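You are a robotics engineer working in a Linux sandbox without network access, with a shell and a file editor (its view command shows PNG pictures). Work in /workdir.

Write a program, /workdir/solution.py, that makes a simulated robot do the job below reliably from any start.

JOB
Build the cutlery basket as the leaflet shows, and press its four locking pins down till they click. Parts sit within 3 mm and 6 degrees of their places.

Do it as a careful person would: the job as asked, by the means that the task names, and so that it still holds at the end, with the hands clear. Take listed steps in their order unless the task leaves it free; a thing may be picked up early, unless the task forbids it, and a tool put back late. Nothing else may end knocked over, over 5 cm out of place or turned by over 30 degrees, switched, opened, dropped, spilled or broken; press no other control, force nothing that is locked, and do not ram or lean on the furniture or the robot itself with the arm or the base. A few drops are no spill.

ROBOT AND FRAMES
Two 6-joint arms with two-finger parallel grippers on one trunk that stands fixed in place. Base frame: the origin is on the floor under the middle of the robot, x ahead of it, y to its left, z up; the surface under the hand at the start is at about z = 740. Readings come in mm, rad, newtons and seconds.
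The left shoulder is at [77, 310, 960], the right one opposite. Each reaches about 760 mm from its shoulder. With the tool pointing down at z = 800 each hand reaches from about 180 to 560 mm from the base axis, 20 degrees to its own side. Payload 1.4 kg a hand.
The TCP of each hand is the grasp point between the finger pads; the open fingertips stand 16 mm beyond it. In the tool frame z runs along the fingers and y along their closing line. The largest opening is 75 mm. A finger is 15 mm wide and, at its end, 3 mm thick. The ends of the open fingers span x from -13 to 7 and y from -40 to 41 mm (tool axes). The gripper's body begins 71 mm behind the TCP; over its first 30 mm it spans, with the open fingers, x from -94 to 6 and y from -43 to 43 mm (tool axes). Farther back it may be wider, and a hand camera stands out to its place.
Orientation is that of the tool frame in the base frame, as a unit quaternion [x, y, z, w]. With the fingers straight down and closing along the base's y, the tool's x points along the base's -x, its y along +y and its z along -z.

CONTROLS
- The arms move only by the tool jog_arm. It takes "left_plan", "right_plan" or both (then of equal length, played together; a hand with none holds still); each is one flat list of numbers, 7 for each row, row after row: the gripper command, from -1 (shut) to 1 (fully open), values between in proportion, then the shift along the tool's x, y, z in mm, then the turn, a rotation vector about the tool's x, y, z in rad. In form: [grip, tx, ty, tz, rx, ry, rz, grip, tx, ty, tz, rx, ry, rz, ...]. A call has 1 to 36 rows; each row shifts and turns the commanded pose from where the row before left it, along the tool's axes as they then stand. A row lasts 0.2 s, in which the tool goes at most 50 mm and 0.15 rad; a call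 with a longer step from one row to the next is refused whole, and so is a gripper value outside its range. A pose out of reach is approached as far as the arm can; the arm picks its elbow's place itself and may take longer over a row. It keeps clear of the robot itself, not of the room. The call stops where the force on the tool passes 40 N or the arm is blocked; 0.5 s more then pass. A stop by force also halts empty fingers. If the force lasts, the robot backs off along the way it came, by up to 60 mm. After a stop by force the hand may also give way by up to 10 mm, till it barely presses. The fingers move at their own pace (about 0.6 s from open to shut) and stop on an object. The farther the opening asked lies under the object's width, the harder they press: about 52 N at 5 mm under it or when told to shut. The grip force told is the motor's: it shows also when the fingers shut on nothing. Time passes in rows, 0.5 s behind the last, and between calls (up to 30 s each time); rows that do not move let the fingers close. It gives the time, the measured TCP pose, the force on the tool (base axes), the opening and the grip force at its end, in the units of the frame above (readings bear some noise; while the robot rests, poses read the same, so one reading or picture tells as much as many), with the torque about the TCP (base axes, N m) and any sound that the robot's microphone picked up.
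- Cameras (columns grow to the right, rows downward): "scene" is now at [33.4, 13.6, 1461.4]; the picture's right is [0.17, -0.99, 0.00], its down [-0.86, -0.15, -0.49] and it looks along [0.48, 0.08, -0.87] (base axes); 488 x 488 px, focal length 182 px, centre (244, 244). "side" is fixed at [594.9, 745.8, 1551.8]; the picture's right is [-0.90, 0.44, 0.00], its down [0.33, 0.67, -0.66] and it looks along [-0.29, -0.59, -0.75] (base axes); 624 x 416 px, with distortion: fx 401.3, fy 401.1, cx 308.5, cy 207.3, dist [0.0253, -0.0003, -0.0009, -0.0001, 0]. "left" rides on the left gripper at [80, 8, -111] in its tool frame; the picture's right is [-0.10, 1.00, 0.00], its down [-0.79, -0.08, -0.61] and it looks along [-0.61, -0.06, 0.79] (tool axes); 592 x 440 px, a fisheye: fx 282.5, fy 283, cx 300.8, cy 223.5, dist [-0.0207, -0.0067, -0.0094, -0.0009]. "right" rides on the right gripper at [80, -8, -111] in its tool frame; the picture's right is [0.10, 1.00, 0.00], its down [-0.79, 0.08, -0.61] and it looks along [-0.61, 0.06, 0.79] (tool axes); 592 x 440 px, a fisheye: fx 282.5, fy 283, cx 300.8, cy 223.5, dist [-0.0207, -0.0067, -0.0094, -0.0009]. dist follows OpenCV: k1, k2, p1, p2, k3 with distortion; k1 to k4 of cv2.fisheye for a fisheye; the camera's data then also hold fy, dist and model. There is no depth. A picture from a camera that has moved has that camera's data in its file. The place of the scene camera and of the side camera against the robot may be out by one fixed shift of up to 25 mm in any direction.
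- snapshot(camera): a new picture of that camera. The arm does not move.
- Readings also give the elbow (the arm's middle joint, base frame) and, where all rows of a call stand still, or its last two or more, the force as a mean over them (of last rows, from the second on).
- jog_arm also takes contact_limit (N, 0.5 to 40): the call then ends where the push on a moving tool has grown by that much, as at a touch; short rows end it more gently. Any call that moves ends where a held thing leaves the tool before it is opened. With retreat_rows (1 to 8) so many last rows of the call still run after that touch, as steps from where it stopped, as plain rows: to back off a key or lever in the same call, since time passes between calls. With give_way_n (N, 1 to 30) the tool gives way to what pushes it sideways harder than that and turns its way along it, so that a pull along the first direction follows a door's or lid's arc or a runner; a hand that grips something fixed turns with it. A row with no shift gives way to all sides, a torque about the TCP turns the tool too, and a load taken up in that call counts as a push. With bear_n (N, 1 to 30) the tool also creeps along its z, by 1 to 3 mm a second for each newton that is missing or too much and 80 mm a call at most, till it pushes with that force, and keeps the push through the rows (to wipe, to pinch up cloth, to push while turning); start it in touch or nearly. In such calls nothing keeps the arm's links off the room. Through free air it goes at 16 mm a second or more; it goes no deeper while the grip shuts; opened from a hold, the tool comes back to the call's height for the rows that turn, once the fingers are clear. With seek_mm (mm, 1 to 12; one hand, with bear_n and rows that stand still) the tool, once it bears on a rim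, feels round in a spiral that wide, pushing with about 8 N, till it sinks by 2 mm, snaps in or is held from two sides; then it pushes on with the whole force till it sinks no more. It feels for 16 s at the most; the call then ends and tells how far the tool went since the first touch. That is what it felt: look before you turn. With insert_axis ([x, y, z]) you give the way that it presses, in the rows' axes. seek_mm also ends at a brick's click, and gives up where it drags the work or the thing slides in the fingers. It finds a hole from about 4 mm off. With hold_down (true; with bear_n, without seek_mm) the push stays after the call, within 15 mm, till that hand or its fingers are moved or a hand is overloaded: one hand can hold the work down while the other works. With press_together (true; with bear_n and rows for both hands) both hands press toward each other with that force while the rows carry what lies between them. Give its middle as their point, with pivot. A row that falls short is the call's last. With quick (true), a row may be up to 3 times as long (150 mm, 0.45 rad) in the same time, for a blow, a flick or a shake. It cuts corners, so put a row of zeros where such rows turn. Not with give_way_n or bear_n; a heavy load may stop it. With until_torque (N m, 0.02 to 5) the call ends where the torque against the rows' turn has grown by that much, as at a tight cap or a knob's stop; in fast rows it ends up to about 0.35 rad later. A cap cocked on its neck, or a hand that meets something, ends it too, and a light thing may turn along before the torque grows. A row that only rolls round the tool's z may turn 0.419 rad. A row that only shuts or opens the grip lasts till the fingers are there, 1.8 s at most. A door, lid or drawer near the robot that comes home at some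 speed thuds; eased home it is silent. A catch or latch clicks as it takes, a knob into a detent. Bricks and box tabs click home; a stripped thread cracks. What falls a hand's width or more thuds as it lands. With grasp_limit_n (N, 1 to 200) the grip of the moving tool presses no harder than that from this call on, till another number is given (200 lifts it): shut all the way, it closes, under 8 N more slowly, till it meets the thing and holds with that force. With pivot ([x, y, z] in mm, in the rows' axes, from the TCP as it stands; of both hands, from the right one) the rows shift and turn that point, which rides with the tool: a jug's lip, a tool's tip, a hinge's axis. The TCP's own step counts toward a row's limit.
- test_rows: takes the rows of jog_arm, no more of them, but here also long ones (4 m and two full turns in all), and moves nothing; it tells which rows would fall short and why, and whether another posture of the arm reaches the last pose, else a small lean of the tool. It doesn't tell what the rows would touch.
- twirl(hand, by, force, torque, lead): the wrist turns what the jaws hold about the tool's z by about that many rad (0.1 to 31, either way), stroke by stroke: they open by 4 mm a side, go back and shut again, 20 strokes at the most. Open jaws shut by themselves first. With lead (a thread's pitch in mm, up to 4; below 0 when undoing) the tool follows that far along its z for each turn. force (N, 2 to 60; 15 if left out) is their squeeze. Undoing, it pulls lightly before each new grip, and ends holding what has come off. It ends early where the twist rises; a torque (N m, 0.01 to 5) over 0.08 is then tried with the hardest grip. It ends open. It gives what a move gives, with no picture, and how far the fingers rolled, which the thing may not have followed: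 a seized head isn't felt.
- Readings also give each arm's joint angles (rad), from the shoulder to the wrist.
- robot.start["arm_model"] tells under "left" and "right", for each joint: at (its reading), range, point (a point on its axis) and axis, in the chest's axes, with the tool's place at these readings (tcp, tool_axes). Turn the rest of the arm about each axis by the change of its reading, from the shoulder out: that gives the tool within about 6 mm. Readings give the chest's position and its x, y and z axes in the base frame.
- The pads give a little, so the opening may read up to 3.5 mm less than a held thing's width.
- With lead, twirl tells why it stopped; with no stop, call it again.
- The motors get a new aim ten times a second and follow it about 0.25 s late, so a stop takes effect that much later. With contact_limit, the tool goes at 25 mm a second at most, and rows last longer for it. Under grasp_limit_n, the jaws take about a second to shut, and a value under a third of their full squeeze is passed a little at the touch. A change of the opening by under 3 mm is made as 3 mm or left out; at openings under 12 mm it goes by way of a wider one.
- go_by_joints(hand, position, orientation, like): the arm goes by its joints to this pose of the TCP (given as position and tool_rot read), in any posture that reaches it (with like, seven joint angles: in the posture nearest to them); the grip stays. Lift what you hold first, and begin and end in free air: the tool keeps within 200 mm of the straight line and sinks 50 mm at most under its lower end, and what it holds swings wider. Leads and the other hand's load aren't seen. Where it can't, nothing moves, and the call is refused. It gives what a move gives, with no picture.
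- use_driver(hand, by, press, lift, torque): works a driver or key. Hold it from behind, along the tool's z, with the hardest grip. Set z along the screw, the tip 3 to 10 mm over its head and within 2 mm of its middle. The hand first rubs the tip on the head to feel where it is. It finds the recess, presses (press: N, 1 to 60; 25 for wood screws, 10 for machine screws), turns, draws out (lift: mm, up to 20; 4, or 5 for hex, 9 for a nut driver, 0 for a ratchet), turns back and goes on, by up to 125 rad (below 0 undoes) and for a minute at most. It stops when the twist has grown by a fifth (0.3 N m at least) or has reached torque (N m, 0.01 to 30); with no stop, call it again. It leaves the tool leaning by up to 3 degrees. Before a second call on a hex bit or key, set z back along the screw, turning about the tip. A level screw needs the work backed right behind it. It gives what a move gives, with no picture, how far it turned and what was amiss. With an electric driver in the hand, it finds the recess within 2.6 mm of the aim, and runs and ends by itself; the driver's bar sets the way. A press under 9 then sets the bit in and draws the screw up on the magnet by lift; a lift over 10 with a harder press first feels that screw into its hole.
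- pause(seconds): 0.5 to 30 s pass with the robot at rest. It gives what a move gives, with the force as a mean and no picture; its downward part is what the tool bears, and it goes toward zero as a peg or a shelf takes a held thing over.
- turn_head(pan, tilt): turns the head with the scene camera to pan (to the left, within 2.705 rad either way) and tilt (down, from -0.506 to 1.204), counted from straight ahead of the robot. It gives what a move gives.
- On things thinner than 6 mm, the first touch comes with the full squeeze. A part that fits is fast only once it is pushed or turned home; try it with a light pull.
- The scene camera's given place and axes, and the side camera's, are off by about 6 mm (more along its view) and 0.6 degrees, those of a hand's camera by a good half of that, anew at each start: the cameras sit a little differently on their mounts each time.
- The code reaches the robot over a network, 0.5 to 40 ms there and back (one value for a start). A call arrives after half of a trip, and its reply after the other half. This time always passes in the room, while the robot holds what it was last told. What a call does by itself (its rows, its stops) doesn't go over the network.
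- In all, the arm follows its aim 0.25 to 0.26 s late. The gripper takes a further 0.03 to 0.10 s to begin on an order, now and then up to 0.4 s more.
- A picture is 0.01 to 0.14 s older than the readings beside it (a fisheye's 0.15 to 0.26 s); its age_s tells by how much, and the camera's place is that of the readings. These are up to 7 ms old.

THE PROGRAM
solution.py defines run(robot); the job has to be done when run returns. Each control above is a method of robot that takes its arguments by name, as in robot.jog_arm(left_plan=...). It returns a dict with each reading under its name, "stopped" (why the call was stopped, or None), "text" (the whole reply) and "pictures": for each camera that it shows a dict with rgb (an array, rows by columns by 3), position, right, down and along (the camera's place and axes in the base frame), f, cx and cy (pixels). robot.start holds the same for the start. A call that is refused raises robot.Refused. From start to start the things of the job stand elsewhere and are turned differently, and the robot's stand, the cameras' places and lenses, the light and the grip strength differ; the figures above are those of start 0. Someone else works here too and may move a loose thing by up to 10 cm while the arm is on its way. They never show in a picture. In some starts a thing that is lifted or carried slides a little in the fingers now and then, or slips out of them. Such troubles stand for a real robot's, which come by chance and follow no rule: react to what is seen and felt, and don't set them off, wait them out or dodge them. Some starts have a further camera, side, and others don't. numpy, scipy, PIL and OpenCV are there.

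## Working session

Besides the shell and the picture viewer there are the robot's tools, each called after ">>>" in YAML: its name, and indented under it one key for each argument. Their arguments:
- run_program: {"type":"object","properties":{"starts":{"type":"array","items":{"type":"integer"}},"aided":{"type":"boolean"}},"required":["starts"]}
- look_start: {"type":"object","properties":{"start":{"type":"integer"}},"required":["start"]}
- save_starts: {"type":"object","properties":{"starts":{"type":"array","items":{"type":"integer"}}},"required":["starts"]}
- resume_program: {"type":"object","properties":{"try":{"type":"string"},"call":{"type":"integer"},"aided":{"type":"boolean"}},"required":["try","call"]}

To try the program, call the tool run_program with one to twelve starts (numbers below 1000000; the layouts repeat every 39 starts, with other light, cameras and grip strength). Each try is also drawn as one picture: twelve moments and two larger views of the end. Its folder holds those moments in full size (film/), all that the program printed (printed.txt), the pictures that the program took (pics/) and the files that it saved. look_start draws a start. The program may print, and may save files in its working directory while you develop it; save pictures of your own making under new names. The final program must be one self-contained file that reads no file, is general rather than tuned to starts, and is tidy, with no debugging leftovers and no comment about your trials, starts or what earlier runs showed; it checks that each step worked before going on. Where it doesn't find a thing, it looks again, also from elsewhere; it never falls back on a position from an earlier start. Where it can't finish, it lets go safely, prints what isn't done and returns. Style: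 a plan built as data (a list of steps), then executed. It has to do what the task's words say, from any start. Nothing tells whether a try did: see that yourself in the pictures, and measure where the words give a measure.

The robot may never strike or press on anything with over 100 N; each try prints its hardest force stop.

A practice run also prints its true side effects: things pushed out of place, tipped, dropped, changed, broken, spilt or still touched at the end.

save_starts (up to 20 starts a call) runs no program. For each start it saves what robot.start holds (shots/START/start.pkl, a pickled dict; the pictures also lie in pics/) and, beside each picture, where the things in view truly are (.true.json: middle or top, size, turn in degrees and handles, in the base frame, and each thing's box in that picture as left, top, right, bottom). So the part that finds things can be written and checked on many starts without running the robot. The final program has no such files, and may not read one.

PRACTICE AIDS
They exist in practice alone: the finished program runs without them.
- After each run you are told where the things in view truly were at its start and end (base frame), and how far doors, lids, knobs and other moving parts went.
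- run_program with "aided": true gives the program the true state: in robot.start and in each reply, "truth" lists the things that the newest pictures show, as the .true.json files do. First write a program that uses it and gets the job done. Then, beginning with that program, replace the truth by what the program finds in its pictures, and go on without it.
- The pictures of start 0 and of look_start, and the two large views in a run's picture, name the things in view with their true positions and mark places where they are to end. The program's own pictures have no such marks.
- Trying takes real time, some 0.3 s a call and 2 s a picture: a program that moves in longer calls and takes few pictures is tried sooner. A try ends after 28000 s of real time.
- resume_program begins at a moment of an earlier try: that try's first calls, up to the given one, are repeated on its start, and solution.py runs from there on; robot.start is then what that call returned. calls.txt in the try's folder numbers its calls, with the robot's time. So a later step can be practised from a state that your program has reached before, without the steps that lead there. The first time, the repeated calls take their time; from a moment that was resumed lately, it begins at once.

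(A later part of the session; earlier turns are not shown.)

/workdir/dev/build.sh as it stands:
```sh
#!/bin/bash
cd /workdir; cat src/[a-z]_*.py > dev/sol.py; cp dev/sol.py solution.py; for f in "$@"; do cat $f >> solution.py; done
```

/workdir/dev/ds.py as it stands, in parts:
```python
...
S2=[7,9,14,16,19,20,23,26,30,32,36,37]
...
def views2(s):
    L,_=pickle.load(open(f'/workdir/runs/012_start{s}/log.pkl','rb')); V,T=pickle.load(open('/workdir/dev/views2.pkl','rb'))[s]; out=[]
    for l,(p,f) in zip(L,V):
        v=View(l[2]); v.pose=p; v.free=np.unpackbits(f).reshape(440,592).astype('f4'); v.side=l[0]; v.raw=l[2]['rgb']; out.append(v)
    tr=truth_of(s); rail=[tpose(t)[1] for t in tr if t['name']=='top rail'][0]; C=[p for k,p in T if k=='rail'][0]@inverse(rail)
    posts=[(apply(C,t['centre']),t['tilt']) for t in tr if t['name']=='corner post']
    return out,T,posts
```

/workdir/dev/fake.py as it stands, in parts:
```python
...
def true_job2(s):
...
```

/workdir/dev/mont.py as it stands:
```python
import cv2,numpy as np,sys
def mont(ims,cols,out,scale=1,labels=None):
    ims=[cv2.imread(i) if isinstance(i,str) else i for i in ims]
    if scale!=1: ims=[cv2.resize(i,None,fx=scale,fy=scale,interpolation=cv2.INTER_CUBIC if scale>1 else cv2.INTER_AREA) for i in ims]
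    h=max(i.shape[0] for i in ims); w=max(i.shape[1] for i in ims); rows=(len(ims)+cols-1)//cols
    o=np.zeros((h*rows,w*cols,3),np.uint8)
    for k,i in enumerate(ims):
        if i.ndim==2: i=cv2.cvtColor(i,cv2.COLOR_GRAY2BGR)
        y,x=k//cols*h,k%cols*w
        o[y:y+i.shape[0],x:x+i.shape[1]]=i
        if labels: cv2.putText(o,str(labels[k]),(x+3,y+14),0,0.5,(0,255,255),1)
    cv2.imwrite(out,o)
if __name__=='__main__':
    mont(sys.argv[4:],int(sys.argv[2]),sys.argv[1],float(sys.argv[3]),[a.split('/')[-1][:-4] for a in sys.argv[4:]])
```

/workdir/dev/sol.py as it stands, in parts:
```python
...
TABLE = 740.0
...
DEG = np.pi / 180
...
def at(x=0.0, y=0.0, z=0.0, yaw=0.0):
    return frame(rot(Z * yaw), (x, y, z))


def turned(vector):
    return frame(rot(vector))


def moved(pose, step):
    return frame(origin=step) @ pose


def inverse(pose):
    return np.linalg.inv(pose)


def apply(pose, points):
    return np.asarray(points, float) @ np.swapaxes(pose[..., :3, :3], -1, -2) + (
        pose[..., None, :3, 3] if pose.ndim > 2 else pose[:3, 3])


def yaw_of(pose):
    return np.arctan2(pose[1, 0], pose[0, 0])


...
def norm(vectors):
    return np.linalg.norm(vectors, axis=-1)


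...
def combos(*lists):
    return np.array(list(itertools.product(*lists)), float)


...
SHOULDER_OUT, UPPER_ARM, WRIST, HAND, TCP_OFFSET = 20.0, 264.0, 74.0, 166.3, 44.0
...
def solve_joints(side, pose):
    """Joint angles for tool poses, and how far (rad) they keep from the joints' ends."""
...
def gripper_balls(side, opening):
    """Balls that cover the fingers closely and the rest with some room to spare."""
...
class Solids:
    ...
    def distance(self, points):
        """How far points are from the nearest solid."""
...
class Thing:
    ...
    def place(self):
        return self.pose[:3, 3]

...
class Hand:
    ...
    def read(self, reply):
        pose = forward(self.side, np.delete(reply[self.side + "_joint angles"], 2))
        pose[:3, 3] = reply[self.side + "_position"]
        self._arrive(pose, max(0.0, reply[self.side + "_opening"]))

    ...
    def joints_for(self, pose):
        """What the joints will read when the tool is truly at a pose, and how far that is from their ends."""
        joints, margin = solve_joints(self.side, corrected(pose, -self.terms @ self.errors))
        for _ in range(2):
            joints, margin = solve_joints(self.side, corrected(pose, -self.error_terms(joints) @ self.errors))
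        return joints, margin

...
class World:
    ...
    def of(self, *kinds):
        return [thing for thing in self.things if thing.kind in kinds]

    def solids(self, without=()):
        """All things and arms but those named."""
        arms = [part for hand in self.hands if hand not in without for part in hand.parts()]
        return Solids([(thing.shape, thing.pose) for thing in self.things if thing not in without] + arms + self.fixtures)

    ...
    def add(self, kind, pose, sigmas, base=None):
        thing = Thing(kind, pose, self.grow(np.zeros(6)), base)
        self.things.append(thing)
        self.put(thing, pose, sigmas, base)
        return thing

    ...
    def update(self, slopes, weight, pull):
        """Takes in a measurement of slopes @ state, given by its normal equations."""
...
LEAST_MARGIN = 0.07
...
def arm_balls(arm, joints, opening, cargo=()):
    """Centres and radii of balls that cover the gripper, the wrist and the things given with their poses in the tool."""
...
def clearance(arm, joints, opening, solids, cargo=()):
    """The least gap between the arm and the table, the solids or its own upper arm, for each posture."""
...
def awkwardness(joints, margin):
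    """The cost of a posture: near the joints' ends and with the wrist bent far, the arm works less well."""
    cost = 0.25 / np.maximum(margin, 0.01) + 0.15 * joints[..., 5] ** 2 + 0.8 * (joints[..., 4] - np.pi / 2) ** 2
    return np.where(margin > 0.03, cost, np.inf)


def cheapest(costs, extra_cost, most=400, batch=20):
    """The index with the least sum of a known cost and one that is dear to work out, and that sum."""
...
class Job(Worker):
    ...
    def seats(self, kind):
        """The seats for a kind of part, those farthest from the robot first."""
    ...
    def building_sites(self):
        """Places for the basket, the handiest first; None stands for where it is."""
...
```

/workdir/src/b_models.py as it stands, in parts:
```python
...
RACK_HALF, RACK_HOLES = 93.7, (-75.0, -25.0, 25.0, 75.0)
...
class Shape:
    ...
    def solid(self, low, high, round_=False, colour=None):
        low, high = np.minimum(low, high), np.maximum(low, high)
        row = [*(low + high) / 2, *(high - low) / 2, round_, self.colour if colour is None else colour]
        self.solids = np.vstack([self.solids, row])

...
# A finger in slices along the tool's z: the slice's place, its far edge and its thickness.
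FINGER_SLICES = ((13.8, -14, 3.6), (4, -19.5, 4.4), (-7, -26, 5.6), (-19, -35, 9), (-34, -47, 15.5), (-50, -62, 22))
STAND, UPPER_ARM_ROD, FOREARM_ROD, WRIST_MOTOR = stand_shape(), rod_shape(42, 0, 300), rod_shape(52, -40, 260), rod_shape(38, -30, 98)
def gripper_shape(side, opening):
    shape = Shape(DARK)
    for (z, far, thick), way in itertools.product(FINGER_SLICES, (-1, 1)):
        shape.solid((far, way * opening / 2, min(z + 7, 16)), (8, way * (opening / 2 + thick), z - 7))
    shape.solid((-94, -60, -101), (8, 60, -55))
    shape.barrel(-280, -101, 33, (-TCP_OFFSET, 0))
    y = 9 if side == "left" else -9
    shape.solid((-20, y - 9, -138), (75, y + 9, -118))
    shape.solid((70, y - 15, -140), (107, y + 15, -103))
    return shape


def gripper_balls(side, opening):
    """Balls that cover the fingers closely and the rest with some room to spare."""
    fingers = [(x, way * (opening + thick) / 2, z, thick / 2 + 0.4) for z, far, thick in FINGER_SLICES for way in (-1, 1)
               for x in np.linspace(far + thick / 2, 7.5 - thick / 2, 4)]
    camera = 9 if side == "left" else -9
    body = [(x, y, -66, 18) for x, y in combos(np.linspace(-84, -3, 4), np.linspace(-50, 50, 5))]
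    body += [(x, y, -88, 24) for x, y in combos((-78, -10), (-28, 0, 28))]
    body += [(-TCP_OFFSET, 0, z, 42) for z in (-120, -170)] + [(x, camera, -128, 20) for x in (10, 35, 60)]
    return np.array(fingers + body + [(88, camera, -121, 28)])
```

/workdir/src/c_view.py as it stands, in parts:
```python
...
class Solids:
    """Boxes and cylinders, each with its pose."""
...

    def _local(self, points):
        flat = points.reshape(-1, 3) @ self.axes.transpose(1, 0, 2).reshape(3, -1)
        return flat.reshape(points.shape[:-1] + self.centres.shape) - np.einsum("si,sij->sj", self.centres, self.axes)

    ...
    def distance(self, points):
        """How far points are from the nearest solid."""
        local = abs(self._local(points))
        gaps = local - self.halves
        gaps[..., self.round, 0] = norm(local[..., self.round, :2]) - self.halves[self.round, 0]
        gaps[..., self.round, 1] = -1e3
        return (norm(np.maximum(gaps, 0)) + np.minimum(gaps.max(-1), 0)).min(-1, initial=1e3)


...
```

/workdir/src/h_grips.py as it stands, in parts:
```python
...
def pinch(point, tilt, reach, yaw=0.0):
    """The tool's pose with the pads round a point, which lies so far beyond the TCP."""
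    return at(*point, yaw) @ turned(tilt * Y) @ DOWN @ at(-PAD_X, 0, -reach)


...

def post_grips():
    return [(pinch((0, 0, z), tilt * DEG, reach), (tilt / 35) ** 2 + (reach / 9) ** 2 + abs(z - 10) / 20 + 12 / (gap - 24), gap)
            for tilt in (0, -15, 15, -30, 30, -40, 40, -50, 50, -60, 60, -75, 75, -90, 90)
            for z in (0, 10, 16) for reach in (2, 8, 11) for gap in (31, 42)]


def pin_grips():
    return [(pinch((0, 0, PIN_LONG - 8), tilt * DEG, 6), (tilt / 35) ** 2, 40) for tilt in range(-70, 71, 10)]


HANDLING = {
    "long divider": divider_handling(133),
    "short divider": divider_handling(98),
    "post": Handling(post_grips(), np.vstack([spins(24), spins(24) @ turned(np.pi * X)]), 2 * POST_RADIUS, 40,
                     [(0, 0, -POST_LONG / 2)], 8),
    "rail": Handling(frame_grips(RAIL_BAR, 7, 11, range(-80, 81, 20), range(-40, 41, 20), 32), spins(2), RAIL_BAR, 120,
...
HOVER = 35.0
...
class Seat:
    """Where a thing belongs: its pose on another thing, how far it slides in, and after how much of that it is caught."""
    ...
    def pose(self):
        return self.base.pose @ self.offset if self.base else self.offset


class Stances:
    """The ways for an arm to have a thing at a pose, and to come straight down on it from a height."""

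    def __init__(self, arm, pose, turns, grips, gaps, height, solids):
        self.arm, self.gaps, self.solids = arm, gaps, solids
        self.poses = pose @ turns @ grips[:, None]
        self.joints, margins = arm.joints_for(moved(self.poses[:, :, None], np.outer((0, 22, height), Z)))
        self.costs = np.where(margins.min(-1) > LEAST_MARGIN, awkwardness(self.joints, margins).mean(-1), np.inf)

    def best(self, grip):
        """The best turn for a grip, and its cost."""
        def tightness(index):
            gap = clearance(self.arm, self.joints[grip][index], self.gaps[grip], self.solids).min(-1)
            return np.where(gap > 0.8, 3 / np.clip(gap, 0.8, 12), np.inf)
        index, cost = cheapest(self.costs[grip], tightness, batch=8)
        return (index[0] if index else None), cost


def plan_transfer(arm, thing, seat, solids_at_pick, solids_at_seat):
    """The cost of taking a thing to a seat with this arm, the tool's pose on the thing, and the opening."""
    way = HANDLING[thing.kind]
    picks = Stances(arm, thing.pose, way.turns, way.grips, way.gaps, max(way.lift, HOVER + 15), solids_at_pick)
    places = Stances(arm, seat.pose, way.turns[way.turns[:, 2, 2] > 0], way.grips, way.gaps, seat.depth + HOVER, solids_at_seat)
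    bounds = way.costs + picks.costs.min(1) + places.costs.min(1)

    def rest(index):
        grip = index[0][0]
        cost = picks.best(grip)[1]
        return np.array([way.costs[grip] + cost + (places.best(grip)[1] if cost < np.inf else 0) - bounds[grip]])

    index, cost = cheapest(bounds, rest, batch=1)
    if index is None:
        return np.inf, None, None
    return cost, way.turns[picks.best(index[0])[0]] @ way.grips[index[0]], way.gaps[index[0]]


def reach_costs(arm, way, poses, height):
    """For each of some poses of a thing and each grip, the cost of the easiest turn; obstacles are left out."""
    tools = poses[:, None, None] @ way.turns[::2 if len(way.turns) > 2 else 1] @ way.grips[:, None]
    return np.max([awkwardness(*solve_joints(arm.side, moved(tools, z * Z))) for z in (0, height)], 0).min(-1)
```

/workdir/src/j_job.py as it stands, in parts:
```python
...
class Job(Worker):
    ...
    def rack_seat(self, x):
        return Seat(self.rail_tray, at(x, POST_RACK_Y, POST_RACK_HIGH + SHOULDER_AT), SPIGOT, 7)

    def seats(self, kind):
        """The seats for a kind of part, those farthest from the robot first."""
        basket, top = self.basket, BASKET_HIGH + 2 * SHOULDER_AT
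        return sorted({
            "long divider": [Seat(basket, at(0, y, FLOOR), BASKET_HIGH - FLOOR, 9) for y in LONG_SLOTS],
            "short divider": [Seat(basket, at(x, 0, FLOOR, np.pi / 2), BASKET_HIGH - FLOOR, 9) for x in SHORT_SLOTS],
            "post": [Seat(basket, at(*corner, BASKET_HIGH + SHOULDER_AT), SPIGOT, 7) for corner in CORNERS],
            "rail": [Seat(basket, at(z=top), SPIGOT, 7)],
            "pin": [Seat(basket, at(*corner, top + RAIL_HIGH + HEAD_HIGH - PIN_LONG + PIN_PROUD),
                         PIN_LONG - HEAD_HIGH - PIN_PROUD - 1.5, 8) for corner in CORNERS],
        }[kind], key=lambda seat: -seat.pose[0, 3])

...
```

```bash
cd /workdir; python3 - <<'E'
s=open('src/h_grips.py').read()
old=s[s.index("class Stances:"):s.index("def reach_costs(")]
new='''class Stances:
    """The ways for an arm to have a thing at a pose, and to come straight down on it from a height.

    costs holds one value for each grip and turn."""

    def __init__(self, arm, pose, turns, grips, gaps, height, solids):
        self.arm, self.gaps, self.solids = arm, np.array(gaps), solids.near(pose[:3, 3], 380)
        self.poses = pose @ turns @ grips[:, None]
        extremes = gripper_balls(arm.side, 0)[-36:]
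        hopeful = (apply(self.poses, extremes[:, :3])[..., 2] - extremes[:, 3]).min(-1) > TABLE
        hopeful[hopeful] = solve_joints(arm.side, self.poses[hopeful])[1] > -0.05
        self.joints, self.costs = np.zeros(hopeful.shape + (3, 6)), np.full(hopeful.shape, np.inf)
        if hopeful.any():
            joints, margins = arm.joints_for(moved(self.poses[hopeful][:, None], np.outer((0, 22, height), Z)))
            self.joints[hopeful] = joints
            self.costs[hopeful] = np.where(margins.min(-1) > LEAST_MARGIN, awkwardness(joints, margins).mean(-1), np.inf)

    def best(self, grip):
        """The best turn for a grip, and its cost."""
        def tightness(index):
            gap = clearance(self.arm, self.joints[grip][index], self.gaps[grip], self.solids).min(-1)
            return np.where(gap > 0.8, 3 / np.clip(gap, 0.8, 12), np.inf)
        index, cost = cheapest(self.costs[grip], tightness, batch=8)
        return (index[0] if index else None), cost


def plan_transfer(arm, thing, seat, solids_at_pick, solids_at_seat):
    """The cost of taking a thing to a seat with this arm, the tool's pose on the thing, and the opening."""
    way = HANDLING[thing.kind]
    picks = Stances(arm, thing.pose, way.turns, way.grips, way.gaps, max(way.lift, HOVER + 15), solids_at_pick)
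    places = Stances(arm, seat.pose, way.turns[way.turns[:, 2, 2] > 0], way.grips, way.gaps, seat.depth + HOVER, solids_at_seat)
    bounds = way.costs + picks.costs.min(1) + places.costs.min(1)

    def rest(index):
        grip = index[0][0]
        cost = picks.best(grip)[1]
        return np.array([way.costs[grip] + cost + (places.best(grip)[1] if cost < np.inf else 0) - bounds[grip]])

    index, cost = cheapest(bounds, rest, batch=1)
    if index is None:
        return np.inf, None, None
    return cost, way.turns[picks.best(index[0])[0]] @ way.grips[index[0]], way.gaps[index[0]]


'''
open('src/h_grips.py','w').write(s.replace(old,new))
s=open('src/c_view.py').read()
s=s.replace('''    def _local(self, points):''','''    def near(self, place, reach):
        """Those of the solids that come so near to a place."""
        some, keep = Solids([]), norm(np.maximum(abs(self._local(place)) - self.halves, 0)) < reach
        vars(some).update({name: values[keep] for name, values in vars(self).items()})
        return some

    def _local(self, points):''')
s=s.replace('''        local = abs(self._local(points))
        gaps = local - self.halves
        gaps[..., self.round, 0] = norm(local[..., self.round, :2]) - self.halves[self.round, 0]
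        gaps[..., self.round, 1] = -1e3
        return (norm(np.maximum(gaps, 0)) + np.minimum(gaps.max(-1), 0)).min(-1, initial=1e3)
''','''        x, y, z = np.moveaxis(abs(self._local(points)).astype(np.float32), -1, 0)
        a, b, c = self.halves.T.astype(np.float32)
        x, y, z = np.sqrt(x * x + self.round * y * y) - a, np.where(self.round, -a, y - b), z - c
        outside = np.sqrt(np.maximum(x, 0) ** 2 + np.maximum(y, 0) ** 2 + np.maximum(z, 0) ** 2)
        return (outside + np.minimum(np.maximum(np.maximum(x, y), z), 0)).min(-1, initial=1e3)
''')
open('src/c_view.py','w').write(s)
E
dev/build.sh; cd dev; export OPENBLAS_NUM_THREADS=1; cat > t17.py <<'E'
from ds import *
from fake import *
way=HANDLING['post']; PHI=np.degrees(np.arctan2(-way.grips[:,0,2],-way.grips[:,2,2])).round().astype(int)
def feas(J,arm,pose,turns,h,solids):
    S=Stances(arm,pose,turns,way.grips,way.gaps,h,solids); ok=set()
    for g in np.argsort(way.costs):
        if PHI[g] not in ok and S.costs[g].min()<np.inf and S.best(g)[1]<np.inf: ok.add(int(PHI[g]))
    return ok
def rng(ok,small):
    f=min if small else max
    return '/'.join(str(f([abs(p) for p in ok if p*s>=0],default='-')) for s in (-1,1))
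for s in (map(int,sys.argv[1:]) if sys.argv[1:] else range(39)):
    J=true_job2(s); out=[]; t0=time.time(); w=J.world
    hard=[p for p in w.of('post') if 50<p.tilt<105]
    if not hard: continue
    def picks(): return [' '.join(a.side[0]+rng(feas(J,a,p.pose,way.turns,50,w.solids(J.arms)),1) for a in J.arms) for p in hard]
    before=picks(); b0=J.basket.place.copy()
    site=J.building_sites()[0][1]
    if site is not None: J.basket.own_pose=site
    for k in ('long divider','short divider'):
        for t,seat in zip(w.of(k),J.seats(k)): t.own_pose=seat.pose
    after=picks()
    print(s,'B',b0[:2],'->',J.basket.place[:2].round(),round(np.degrees(yaw_of(J.basket.pose))),'corners',[' '.join(a.side[0]+rng(feas(J,a,seat.pose,way.turns[:24],48,w.solids(J.arms)),0) for a in J.arms) for seat in J.seats('post')],f'{time.time()-t0:.0f}s')
    for p,a,b in zip(hard,before,after): print('   ',f"{p.tilt}@{p.place[:2].round().astype(int)}az{np.degrees(np.arctan2(p.pose[1,2],p.pose[0,2])):.0f}",a,'|',b,flush=True)
E
(timeout 570 python3 t17.py $(seq 0 2 38) > /tmp/o1 &  timeout 570 python3 t17.py $(seq 1 2 38) > /tmp/o2; wait); cat /tmp/o1 /tmp/o2 | tr -d "'"
```

```text
4 B [386.  82.] -> [386.  82.] -175 corners [r75/60 l75/40, r60/- l75/75, r75/75 l50/40, r50/40 l60/75] 6s
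    90@[366 -88]az51 r90/50 l75/75 | r90/50 l75/75
    90@[586 -58]az-98 r-/- l-/- | r-/- l-/-
    90@[555 -64]az90 r-/- l-/- | r-/- l-/-
6 B [466. -46.] -> [365. -16.] 90 corners [r75/75 l75/-, r75/40 l75/75, r75/60 l60/40, r60/40 l75/75] 3s
    52@[ 643 -243]az0 r90/90 l-/- | r90/90 l-/-
8 B [351.  47.] -> [351.  47.] 77 corners [r75/- l75/75, r75/60 l75/40, r60/40 l75/75, r60/60 l50/40] 5s
    103@[ 477 -217]az-2 r75/- l-/- | r75/- l-/-
12 B [407.  78.] -> [407.  78.] -87 corners [r75/75 l75/40, r50/- l75/75, r75/60 l75/40, r75/40 l75/75] 4s
    90@[ 582 -308]az-36 r90/90 l-/- | r90/90 l-/-
    59@[ 586 -110]az0 r90/90 l-/- | r90/90 l-/-
14 B [387. -67.] -> [387. -67.] 3 corners [r75/60 l75/-, r75/40 l75/75, r60/60 l50/40, r50/40 l75/75] 5s
    90@[ 365 -243]az-155 r-/- l-/- | r-/- l-/-
    60@[ 570 -277]az0 r90/75 l-/- | r90/75 l-/-
16 B [ 484. -115.] -> [425. -85.] 90 corners [r75/50 l-/-, r75/40 l75/60, r75/75 l75/40, r75/40 l75/75] 4s
    90@[ 421 -308]az87 r75/90 l-/- | r75/90 l-/-
18 B [ 565. -124.] -> [410. -94.] 90 corners [r75/75 l50/-, r75/40 l75/75, r75/75 l75/-, r75/40 l75/75] 3s
    68@[ 687 -395]az0 r-/75 l-/- | r-/75 l-/-
    90@[ 676 -319]az24 r-/50 l-/- | r-/50 l-/-
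20 B [404. -81.] -> [335. -36.] 90 corners [r75/75 l75/-, r75/40 l75/75, r50/40 l60/75, r40/60 l50/40] 4s
    90@[ 537 -387]az179 r-/90 l-/- | r-/90 l-/-
22 B [438. -66.] -> [350.  -6.] 90 corners [r75/75 l75/40, r75/40 l75/75, r60/60 l50/40, r50/40 l60/75] 4s
    90@[ 437 -219]az90 r75/60 l-/- | r75/60 l-/-
    90@[ 516 -219]az102 r75/50 l-/- | r75/50 l-/-
24 B [464. -16.] -> [365. -16.] 90 corners [r75/60 l75/-, r75/40 l75/75, r60/60 l60/40, r60/40 l75/75] 3s
    90@[ 641 -325]az176 r-/60 l-/- | r-/60 l-/-
28 B [509. -43.] -> [395.  17.] 90 corners [r75/75 l75/40, r75/- l75/75, r75/75 l75/40, r75/40 l75/75] 3s
    90@[ 328 -174]az-85 r60/50 l-/50 | r60/50 l-/75
30 B [530.  90.] -> [410. 120.] 90 corners [r75/60 l75/40, r-/- l75/75, r75/75 l75/40, r75/- l75/75] 3s
    90@[426 -68]az-88 r75/- l90/- | r75/75 l90/75
32 B [388.  33.] -> [388.  33.] 92 corners [r75/60 l75/40, r75/- l75/75, r75/75 l75/40, r75/40 l75/75] 3s
    71@[ 626 -217]az0 r-/75 l-/- | r-/75 l-/-
    71@[ 629 -265]az0 r-/75 l-/- | r-/75 l-/-
34 B [491. -58.] -> [395. -43.] 90 corners [r75/60 l75/-, r75/40 l75/75, r75/75 l75/40, r75/40 l75/75] 4s
    90@[ 364 -263]az-178 r-/- l-/- | r-/- l-/-
    67@[ 696 -301]az0 r-/75 l-/- | r-/75 l-/-
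36 B [361.  -1.] -> [361.  -1.] -16 corners [r75/40 l75/60, r75/75 l75/40, r50/40 l75/75, r40/40 l50/40] 7s
    90@[ 314 -166]az-88 r75/60 l-/75 | r75/60 l-/75
    90@[ 406 -170]az138 r90/90 l-/- | r90/90 l-/-
5 B [358.  14.] -> [358.  14.] -171 corners [r75/50 l75/40, r75/- l75/75, r60/60 l50/40, r50/40 l60/60] 5s
    90@[ 361 -124]az43 r-/- l-/- | r-/- l-/-
7 B [509.  66.] -> [395.  21.] 90 corners [r75/60 l75/40, r75/- l75/75, r75/75 l75/40, r75/40 l75/75] 4s
    90@[ 580 -125]az-94 r75/90 l-/- | r75/- l-/-
9 B [601. -28.] -> [455. -28.] 90 corners [r75/60 l50/-, r60/- l75/75, r75/60 l75/40, r75/40 l75/75] 3s
    90@[ 418 -244]az-97 r75/50 l-/40 | r90/50 l-/-
    52@[ 736 -224]az0 r-/- l-/- | r-/- l-/-
13 B [378.  70.] -> [378.  70.] 176 corners [r75/- l75/75, r75/50 l75/40, r50/40 l50/75, r75/50 l50/40] 4s
    90@[420 -72]az-59 r75/50 l-/- | r75/50 l-/-
15 B [493.  15.] -> [410.  15.] 90 corners [r75/50 l75/-, r75/- l75/75, r75/60 l75/40, r75/40 l75/75] 3s
    54@[ 687 -162]az0 r90/90 l-/- | r90/90 l-/-
23 B [510. -54.] -> [470. -24.] 90 corners [r75/75 l50/-, r50/- l75/75, r75/60 l75/50, r75/50 l75/75] 2s
    90@[ 668 -373]az4 r-/- l-/- | r-/- l-/-
25 B [464. -55.] -> [395. -40.] 90 corners [r75/75 l75/-, r75/40 l75/75, r75/75 l75/40, r75/40 l75/75] 3s
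    90@[ 560 -225]az102 r75/50 l-/- | r75/60 l-/-
    90@[ 442 -234]az-62 r75/75 l-/- | r75/75 l-/-
29 B [391. 108.] -> [365.  33.] 0 corners [r75/50 l75/40, r75/- l75/75, r60/75 l50/40, r50/40 l50/75] 5s
    90@[ 422 -119]az-112 r90/90 l90/90 | r-/- l90/90
    90@[ 528 -275]az-3 r90/50 l-/- | r90/50 l-/-
31 B [357. -19.] -> [357. -19.] 91 corners [r75/60 l75/-, r75/40 l75/75, r75/60 l60/40, r60/40 l75/75] 4s
    90@[ 584 -359]az127 r90/50 l-/- | r90/50 l-/-
37 B [498. -62.] -> [410. -32.] 90 corners [r75/75 l75/-, r75/- l75/75, r75/75 l75/40, r75/40 l75/75] 4s
    101@[ 393 -330]az180 r-/75 l-/- | r-/75 l-/-
    90@[ 556 -233]az29 r-/- l-/- | r-/- l-/-
```

```bash
cd /workdir; python3 - <<'E'
s=open('src/b_models.py').read()
old=s[s.index("def gripper_balls("):]
new='''def gripper_balls(side, opening):
    """Balls that cover the fingers closely and the rest with some room to spare."""
    fingers = [(x, way * (opening + thick) / 2, z, thick / 2 + 0.4) for z, far, thick in FINGER_SLICES for way in (-1, 1)
               for x in np.linspace(far + thick / 2, 7.5 - thick / 2, 4)]
    camera = 9 if side == "left" else -9
    body = [(x, y, -80, 14) for x, y in combos(np.linspace(-86, -2, 5), np.linspace(-36, 36, 4))]
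    body += [(x, y, -98, 22) for x, y in combos((-76, -12), (-26, 0, 26))]
    body += [(-TCP_OFFSET, 0, z, 42) for z in (-120, -170)] + [(x, camera, -128, 20) for x in (10, 35, 60)]
    return np.array(fingers + body + [(88, camera, -121, 28)])


'''
s=s.replace(old,new)
s=s.replace("(-50, -62, 22))","(-50, -62, 22), (-60, -74, 22))")
s=s.replace("shape.solid((-94, -60, -101), (8, 60, -55))","shape.solid((-94, -48, -101), (8, 48, -64))")
open('src/b_models.py','w').write(s)
s=open('src/h_grips.py').read()
s=s.replace("gripper_balls(arm.side, 0)[-36:]","gripper_balls(arm.side, 0)[-32:]")
old=s[s.index("def post_grips"):s.index("def pin_grips")]
new='''def post_grips():
    return [(pinch((0, 0, z), tilt * DEG, reach), (tilt / 35) ** 2 + (reach / 9) ** 2 + abs(z - 10) / 20 + 12 / (gap - 24), gap)
            for tilt in (0, -15, 15, -30, 30, -40, 40, -50, 50, -60, 60, -70, 70, -80, 80, -90, 90)
            for z in (0, 10, 16) for reach in (2, 8, 12) for gap in (28, 32, 42)]


'''
s=s.replace(old,new)
open('src/h_grips.py','w').write(s)
s=open('src/j_job.py').read()
s=s.replace('''    def seats(self, kind):''','''    def ramp_seats(self):
        """A post leans on the rail with its foot against the rack; from there it can be taken more nearly along its axis."""
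        return [Seat(self.rail_tray, at(x, 80, 25.5) @ turned(-64 * DEG * X)) for x in RACK_HOLES[::-1]]

    def seats(self, kind):''')
open('src/j_job.py','w').write(s)
E
dev/build.sh; cd dev; export OPENBLAS_NUM_THREADS=1; cat > t18.py <<'E'
from ds import *
from fake import *
def phi(g): return round(np.degrees(np.arccos(abs(g[2,2]))))
for s in (map(int,sys.argv[1:]) if sys.argv[1:] else range(39)):
    J=true_job2(s); out=[]; t0=time.time(); w=J.world; J.arms=J.arms[:2]
    todo=[p for p in w.of('post') if not p.rack]
    def plan(p,seat): return plan_transfer(J.right,p,seat,w.solids(J.arms),w.solids([*J.arms,p]))
    for rnd in range(3):
      for p in list(todo):
        tag=f"{p.tilt}@{p.place[:2].round().astype(int)}"
        free=[x for x in RACK_HOLES if min(norm(q.place-J.rack_seat(x).pose[:3,3]) for q in w.of('post'))>10]
        r=min(((plan(p,J.rack_seat(x)),x) for x in free),key=lambda a:a[0][0])
        if r[0][0]==np.inf:
            q=min(((plan(p,seat),seat) for seat in J.ramp_seats()),key=lambda a:a[0][0])
            if q[0][0]==np.inf: out.append(tag+':STUCK'); continue
            tag+=f':ramp{q[0][0]:.0f}/{phi(q[0][1])}/g{q[0][2]}'; p.own_pose=q[1].pose
            r=min(((plan(p,J.rack_seat(x)),x) for x in free),key=lambda a:a[0][0])
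            if r[0][0]==np.inf: out.append(tag+':NORACK'); continue
        out.append(tag+f':{r[0][0]:.0f}/{phi(r[0][1])}/g{r[0][2]}'); p.own_pose=J.rack_seat(r[1]).pose; todo.remove(p)
      if len(todo) and rnd==1: break
    print(s,*out,'LEFT '+str(len(todo)) if todo else '',f'{time.time()-t0:.0f}s',flush=True)
E
(timeout 570 python3 t18.py $(seq 0 2 38) > /tmp/o1 &  timeout 570 python3 t18.py $(seq 1 2 38) > /tmp/o2; wait); cat /tmp/o1 /tmp/o2 | sort -n
```

```text
0 36@[547 -84]:6/40/g42 0@[593 -93]:3/30/g42  1s
1 116@[ 517 -261]:7/30/g42  1s
2 0@[ 466 -147]:2/0/g42 126@[ 461 -252]:13/50/g28  2s
3 25@[ 446 -243]:4/30/g42  1s
4 90@[366 -88]:9/50/g42 90@[586 -58]:STUCK 90@[555 -64]:STUCK 90@[586 -58]:STUCK 90@[555 -64]:STUCK LEFT 2 23s
5 90@[ 361 -124]:ramp14/70/g28:6/50/g42 114@[ 307 -367]:6/30/g42 0@[ 491 -145]:3/15/g42  13s
6 0@[ 550 -196]:2/15/g42 52@[ 643 -243]:ramp11/80/g42:6/50/g42 0@[ 273 -248]:2/0/g42  7s
7 116@[ 518 -212]:6/50/g42 90@[ 580 -125]:ramp10/70/g42:6/50/g42  7s
8 103@[ 477 -217]:ramp10/70/g32:8/50/g42  5s
9 121@[ 409 -365]:3/15/g42 116@[ 456 -261]:7/50/g32 90@[ 418 -244]:7/50/g42 52@[ 736 -224]:STUCK 52@[ 736 -224]:STUCK LEFT 1 8s
10 0@[ 505 -248]:2/0/g42 0@[ 656 -403]:3/40/g42 113@[ 368 -328]:7/50/g42  4s
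11 116@[ 463 -206]:7/50/g42  1s
12 90@[ 582 -308]:ramp15/90/g32:6/50/g42 59@[ 586 -110]:ramp11/80/g42:7/50/g42  9s
13 0@[353 -96]:2/0/g42 90@[420 -72]:11/50/g32  2s
14 90@[ 365 -243]:ramp14/80/g28:6/40/g42 60@[ 570 -277]:ramp10/70/g42:6/40/g42  14s
15 54@[ 687 -162]:ramp14/90/g42:8/50/g42  3s
16 90@[ 421 -308]:14/50/g28 0@[ 461 -297]:2/15/g42  2s
17 21@[ 501 -284]:3/15/g42  1s
18 68@[ 687 -395]:ramp9/70/g42:5/15/g42 90@[ 676 -319]:9/50/g42  4s
19 0@[ 498 -167]:5/30/g42 0@[ 512 -228]:2/0/g42 0@[450 -78]:2/15/g42  5s
20 90@[ 537 -387]:STUCK 0@[ 509 -291]:2/15/g42 90@[ 537 -387]:STUCK LEFT 1 10s
21 0@[ 474 -298]:2/15/g42 0@[ 525 -296]:3/15/g42  1s
22 90@[ 437 -219]:ramp9/60/g42:6/50/g42 90@[ 516 -219]:10/50/g42  10s
23 0@[ 664 -247]:3/40/g42 90@[ 668 -373]:STUCK 90@[ 668 -373]:STUCK LEFT 1 6s
24 0@[ 266 -304]:2/0/g42 28@[ 396 -185]:4/30/g42 90@[ 641 -325]:ramp10/70/g42:7/30/g42  7s
25 90@[ 560 -225]:9/50/g42 90@[ 442 -234]:ramp9/70/g42:6/40/g42  8s
26 48@[ 575 -125]:ramp9/60/g42:9/40/g42 0@[ 525 -146]:3/15/g42  7s
27 0@[ 426 -156]:2/15/g42  1s
28 90@[ 328 -174]:9/60/g32 0@[ 657 -427]:4/40/g42  2s
29 90@[ 422 -119]:9/50/g32 0@[ 457 -159]:2/0/g42 90@[ 528 -275]:13/60/g42  3s
30 90@[426 -68]:ramp13/80/g42:6/50/g42 41@[576 -73]:ramp9/70/g42:6/50/g42  12s
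31 116@[ 367 -266]:6/50/g42 90@[ 584 -359]:11/50/g32  3s
32 0@[ 327 -153]:2/0/g42 71@[ 626 -217]:ramp9/70/g42:6/50/g42 71@[ 629 -265]:STUCK 71@[ 629 -265]:STUCK LEFT 1 10s
33 0@[ 572 -310]:2/15/g42  0s
34 90@[ 364 -263]:STUCK 67@[ 696 -301]:ramp9/70/g42:6/50/g42 90@[ 364 -263]:STUCK LEFT 1 19s
35 0@[ 655 -415]:4/40/g42  0s
36 90@[ 314 -166]:ramp9/60/g42:6/50/g42 90@[ 406 -170]:13/60/g28 115@[ 384 -255]:7/40/g42  13s
37 101@[ 393 -330]:8/40/g42 0@[ 660 -248]:3/40/g42 90@[ 556 -233]:STUCK 90@[ 556 -233]:STUCK LEFT 1 10s
38  0s
```

```bash
cd /workdir/dev; export OPENBLAS_NUM_THREADS=1; cat > t19.py <<'E'
from ds import *
from fake import *
way=HANDLING['post']
for s,c in ((4,(586,-58)),(4,(555,-64)),(9,(736,-224)),(20,(537,-387)),(23,(668,-373)),(32,(629,-265)),(34,(364,-263)),(37,(556,-233))):
    J=true_job2(s); w=J.world; p=min(w.of('post'),key=lambda p:norm(p.place[:2]-c)); arm=J.right
    if s in S2:
        V,T,tp=views2(s); C=J.rail.pose@inverse([P for k,P in T if k=='rail'][0]); lf=w.of('leaflet')[0]; L=C@[P for k,P in T if k=='leaflet'][0]
        print('  leaflet',lf.place,L[:3,3]); lf.own_pose=L
    S=Stances(arm,p.pose,way.turns,way.grips,way.gaps,50,w.solids(J.arms)); res=[]
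    for g,t in zip(*np.nonzero(S.costs<np.inf)):
        if way.gaps[g]>30: continue
        res.append((clearance(arm,S.joints[g,t],way.gaps[g],S.solids).min(),g,t))
    res.sort(reverse=True); print(s,c,len(res))
    for gap,g,t in res[:3]:
        cen,rad=arm_balls(arm,S.joints[g,t],way.gaps[g]); d={th.kind:(Solids([(th.shape,th.pose)]).distance(cen)-rad) for th in w.things if norm(th.place-p.place)<400 and th.kind!='post'}
        d['post']=Solids([(q.shape,q.pose) for q in w.of('post') if q is not p]).distance(cen)-rad; d['self']=Solids([(p.shape,p.pose)]).distance(cen)-rad; d['table']=cen[...,2]-TABLE-rad
        B=gripper_balls('right',way.gaps[g])
        print('   ',round(gap,1),'toolz',S.poses[g,t][:3,2],'x',S.poses[g,t][:3,0],'grip',way.grips[g][:3,3],[(k,round(float(v.min()),1),B[min(len(B)-1,np.unravel_index(v.argmin(),v.shape)[1]),:3].round().tolist()) for k,v in d.items() if v.min()<1.5])
E
python3 t19.py
```

```text
4 (586, -58) 318
    -0.6 toolz [ 0.09  0.64 -0.77] x [-0.11 -0.76 -0.64] grip [ 7.26  0.   10.01] [('post', -0.6, [5.0, 16.0, 4.0])]
    -1.2 toolz [ 0.29  0.3  -0.91] x [-0.04 -0.94 -0.33] grip [10.25  0.    6.92] [('post', -1.2, [5.0, 16.0, 4.0]), ('table', 0.2, [6.0, 16.0, 14.0])]
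    -1.2 toolz [ 0.09  0.64 -0.77] x [-0.11 -0.76 -0.64] grip [4.2  0.   7.44] [('post', -0.8, [5.0, 17.0, -7.0]), ('table', -1.2, [6.0, 16.0, 14.0])]
4 (555, -64) 474
    1.0 toolz [ 0.26 -0.   -0.97] x [ 0.  1. -0.] grip [12.  0. 13.] [('post', 1.0, [-12.0, 16.0, 14.0])]
    -0.2 toolz [ 0.24  0.34 -0.91] x [ 0.09 -0.94 -0.33] grip [10.25  0.   22.92] [('post', -0.2, [-6.0, -16.0, 14.0]), ('table', 0.2, [6.0, 16.0, 14.0])]
    -0.3 toolz [ 0.    0.34 -0.94] x [-0.   -0.94 -0.34] grip [ 6.49  0.   21.56] [('post', -0.3, [-10.0, -16.0, 4.0]), ('table', 0.4, [6.0, 16.0, 14.0])]
  leaflet [744.17 -88.   747.  ] [ 744.21 -122.27  748.02]
9 (736, -224) 23
    1.4 toolz [ 0.74 -0.   -0.67] x [-0.67  0.   -0.74] grip [11.3   0.    5.04] [('rail', 1.4, [88.0, -9.0, -121.0])]
    -0.8 toolz [ 0.72  0.25 -0.64] x [-0.67  0.04 -0.74] grip [11.3   0.    5.04] [('rail', -0.8, [88.0, -9.0, -121.0])]
    -1.2 toolz [ 0.74 -0.   -0.67] x [-0.67  0.   -0.74] grip [7.36 0.   4.34] [('rail', -1.2, [88.0, -9.0, -121.0])]
  leaflet [ 575. -141.  747.] [ 559.56 -175.8   748.69]
20 (537, -387) 354
    2.3 toolz [ 0.    0.26 -0.97] x [-1.    0.02 -0.  ] grip [12.  0. 19.] []
    2.2 toolz [ 0.17 -0.   -0.98] x [-0.98  0.02 -0.17] grip [11.3   0.    5.04] []
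    1.6 toolz [ 0.17 -0.   -0.98] x [-0.98  0.02 -0.17] grip [7.36 0.   4.34] []
  leaflet [ 765. -114.  747.] [ 747.98 -181.7   747.1 ]
23 (668, -373) 218
    -2.6 toolz [ 0.54 -0.58 -0.61] x [-0.84 -0.41 -0.35] grip [ 8.89  0.   24.6 ] [('rail', 1.0, [-12.0, 16.0, 14.0]), ('post', 1.1, [88.0, -9.0, -121.0]), ('self', -2.6, [6.0, 16.0, 14.0])]
    -3.9 toolz [ 0.54 -0.58 -0.61] x [-0.84 -0.41 -0.35] grip [ 8.89  0.   18.6 ] [('rail', -0.5, [-6.0, 16.0, 14.0]), ('post', 0.4, [88.0, -9.0, -121.0]), ('self', -3.9, [6.0, 16.0, 14.0])]
    -4.4 toolz [ 0.54 -0.58 -0.61] x [-0.84 -0.41 -0.35] grip [8.89 0.   8.6 ] [('rail', -4.4, [-0.0, 16.0, 14.0]), ('post', 1.3, [88.0, -9.0, -121.0]), ('self', -3.9, [6.0, 16.0, 14.0])]
  leaflet [653.16 -27.   747.  ] [ 642.22 -129.39  748.11]
32 (629, -265) 152
    2.4 toolz [ 0.48 -0.   -0.87] x [-0.87  0.   -0.48] grip [ 7.36  0.   14.34] []
    2.4 toolz [ 0.48 -0.   -0.87] x [-0.87  0.   -0.48] grip [7.36 0.   4.34] []
    2.4 toolz [ 0.47 -0.25 -0.84] x [-0.88 -0.04 -0.48] grip [7.36 0.   4.34] []
34 (364, -263) 646
    -3.3 toolz [ 0.36 -0.46 -0.81] x [-0.93 -0.2  -0.3 ] grip [10.25  0.   16.92] [('basket', -1.7, [-63.0, 25.0, -60.0]), ('rail', 0.4, [-0.0, -16.0, 14.0]), ('rail tray', -3.3, [-12.0, 16.0, 14.0]), ('table', 0.9, [6.0, 16.0, 14.0])]
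    -3.5 toolz [ 0.18 -0.25 -0.95] x [-0.98 -0.08 -0.17] grip [11.3   0.   21.04] [('rail', -2.3, [-6.0, -16.0, 14.0]), ('rail tray', -3.5, [-6.0, 16.0, 14.0])]
    -3.5 toolz [ 0.18 -0.25 -0.95] x [-0.98 -0.08 -0.17] grip [11.3   0.   15.04] [('rail', -3.1, [-0.0, -16.0, 14.0]), ('rail tray', -3.5, [-6.0, 16.0, 14.0])]
  leaflet [ 710. -122.  747.] [ 708.96 -138.36  745.58]
37 (556, -233) 333
    1.8 toolz [ 0.3   0.17 -0.94] x [-0.82 -0.46 -0.34] grip [10.25  0.    6.92] []
    0.8 toolz [ 0.44  0.24 -0.87] x [-0.76 -0.42 -0.5 ] grip [8.89 0.   8.6 ] [('rail tray', 0.8, [5.0, -16.0, 4.0])]
    0.4 toolz [ 0.3   0.17 -0.94] x [-0.82 -0.46 -0.34] grip [6.49 0.   5.56] [('basket', 0.8, [-35.0, 25.0, -50.0]), ('rail tray', 0.4, [5.0, -16.0, 4.0]), ('table', 0.4, [6.0, 16.0, 14.0])]
```

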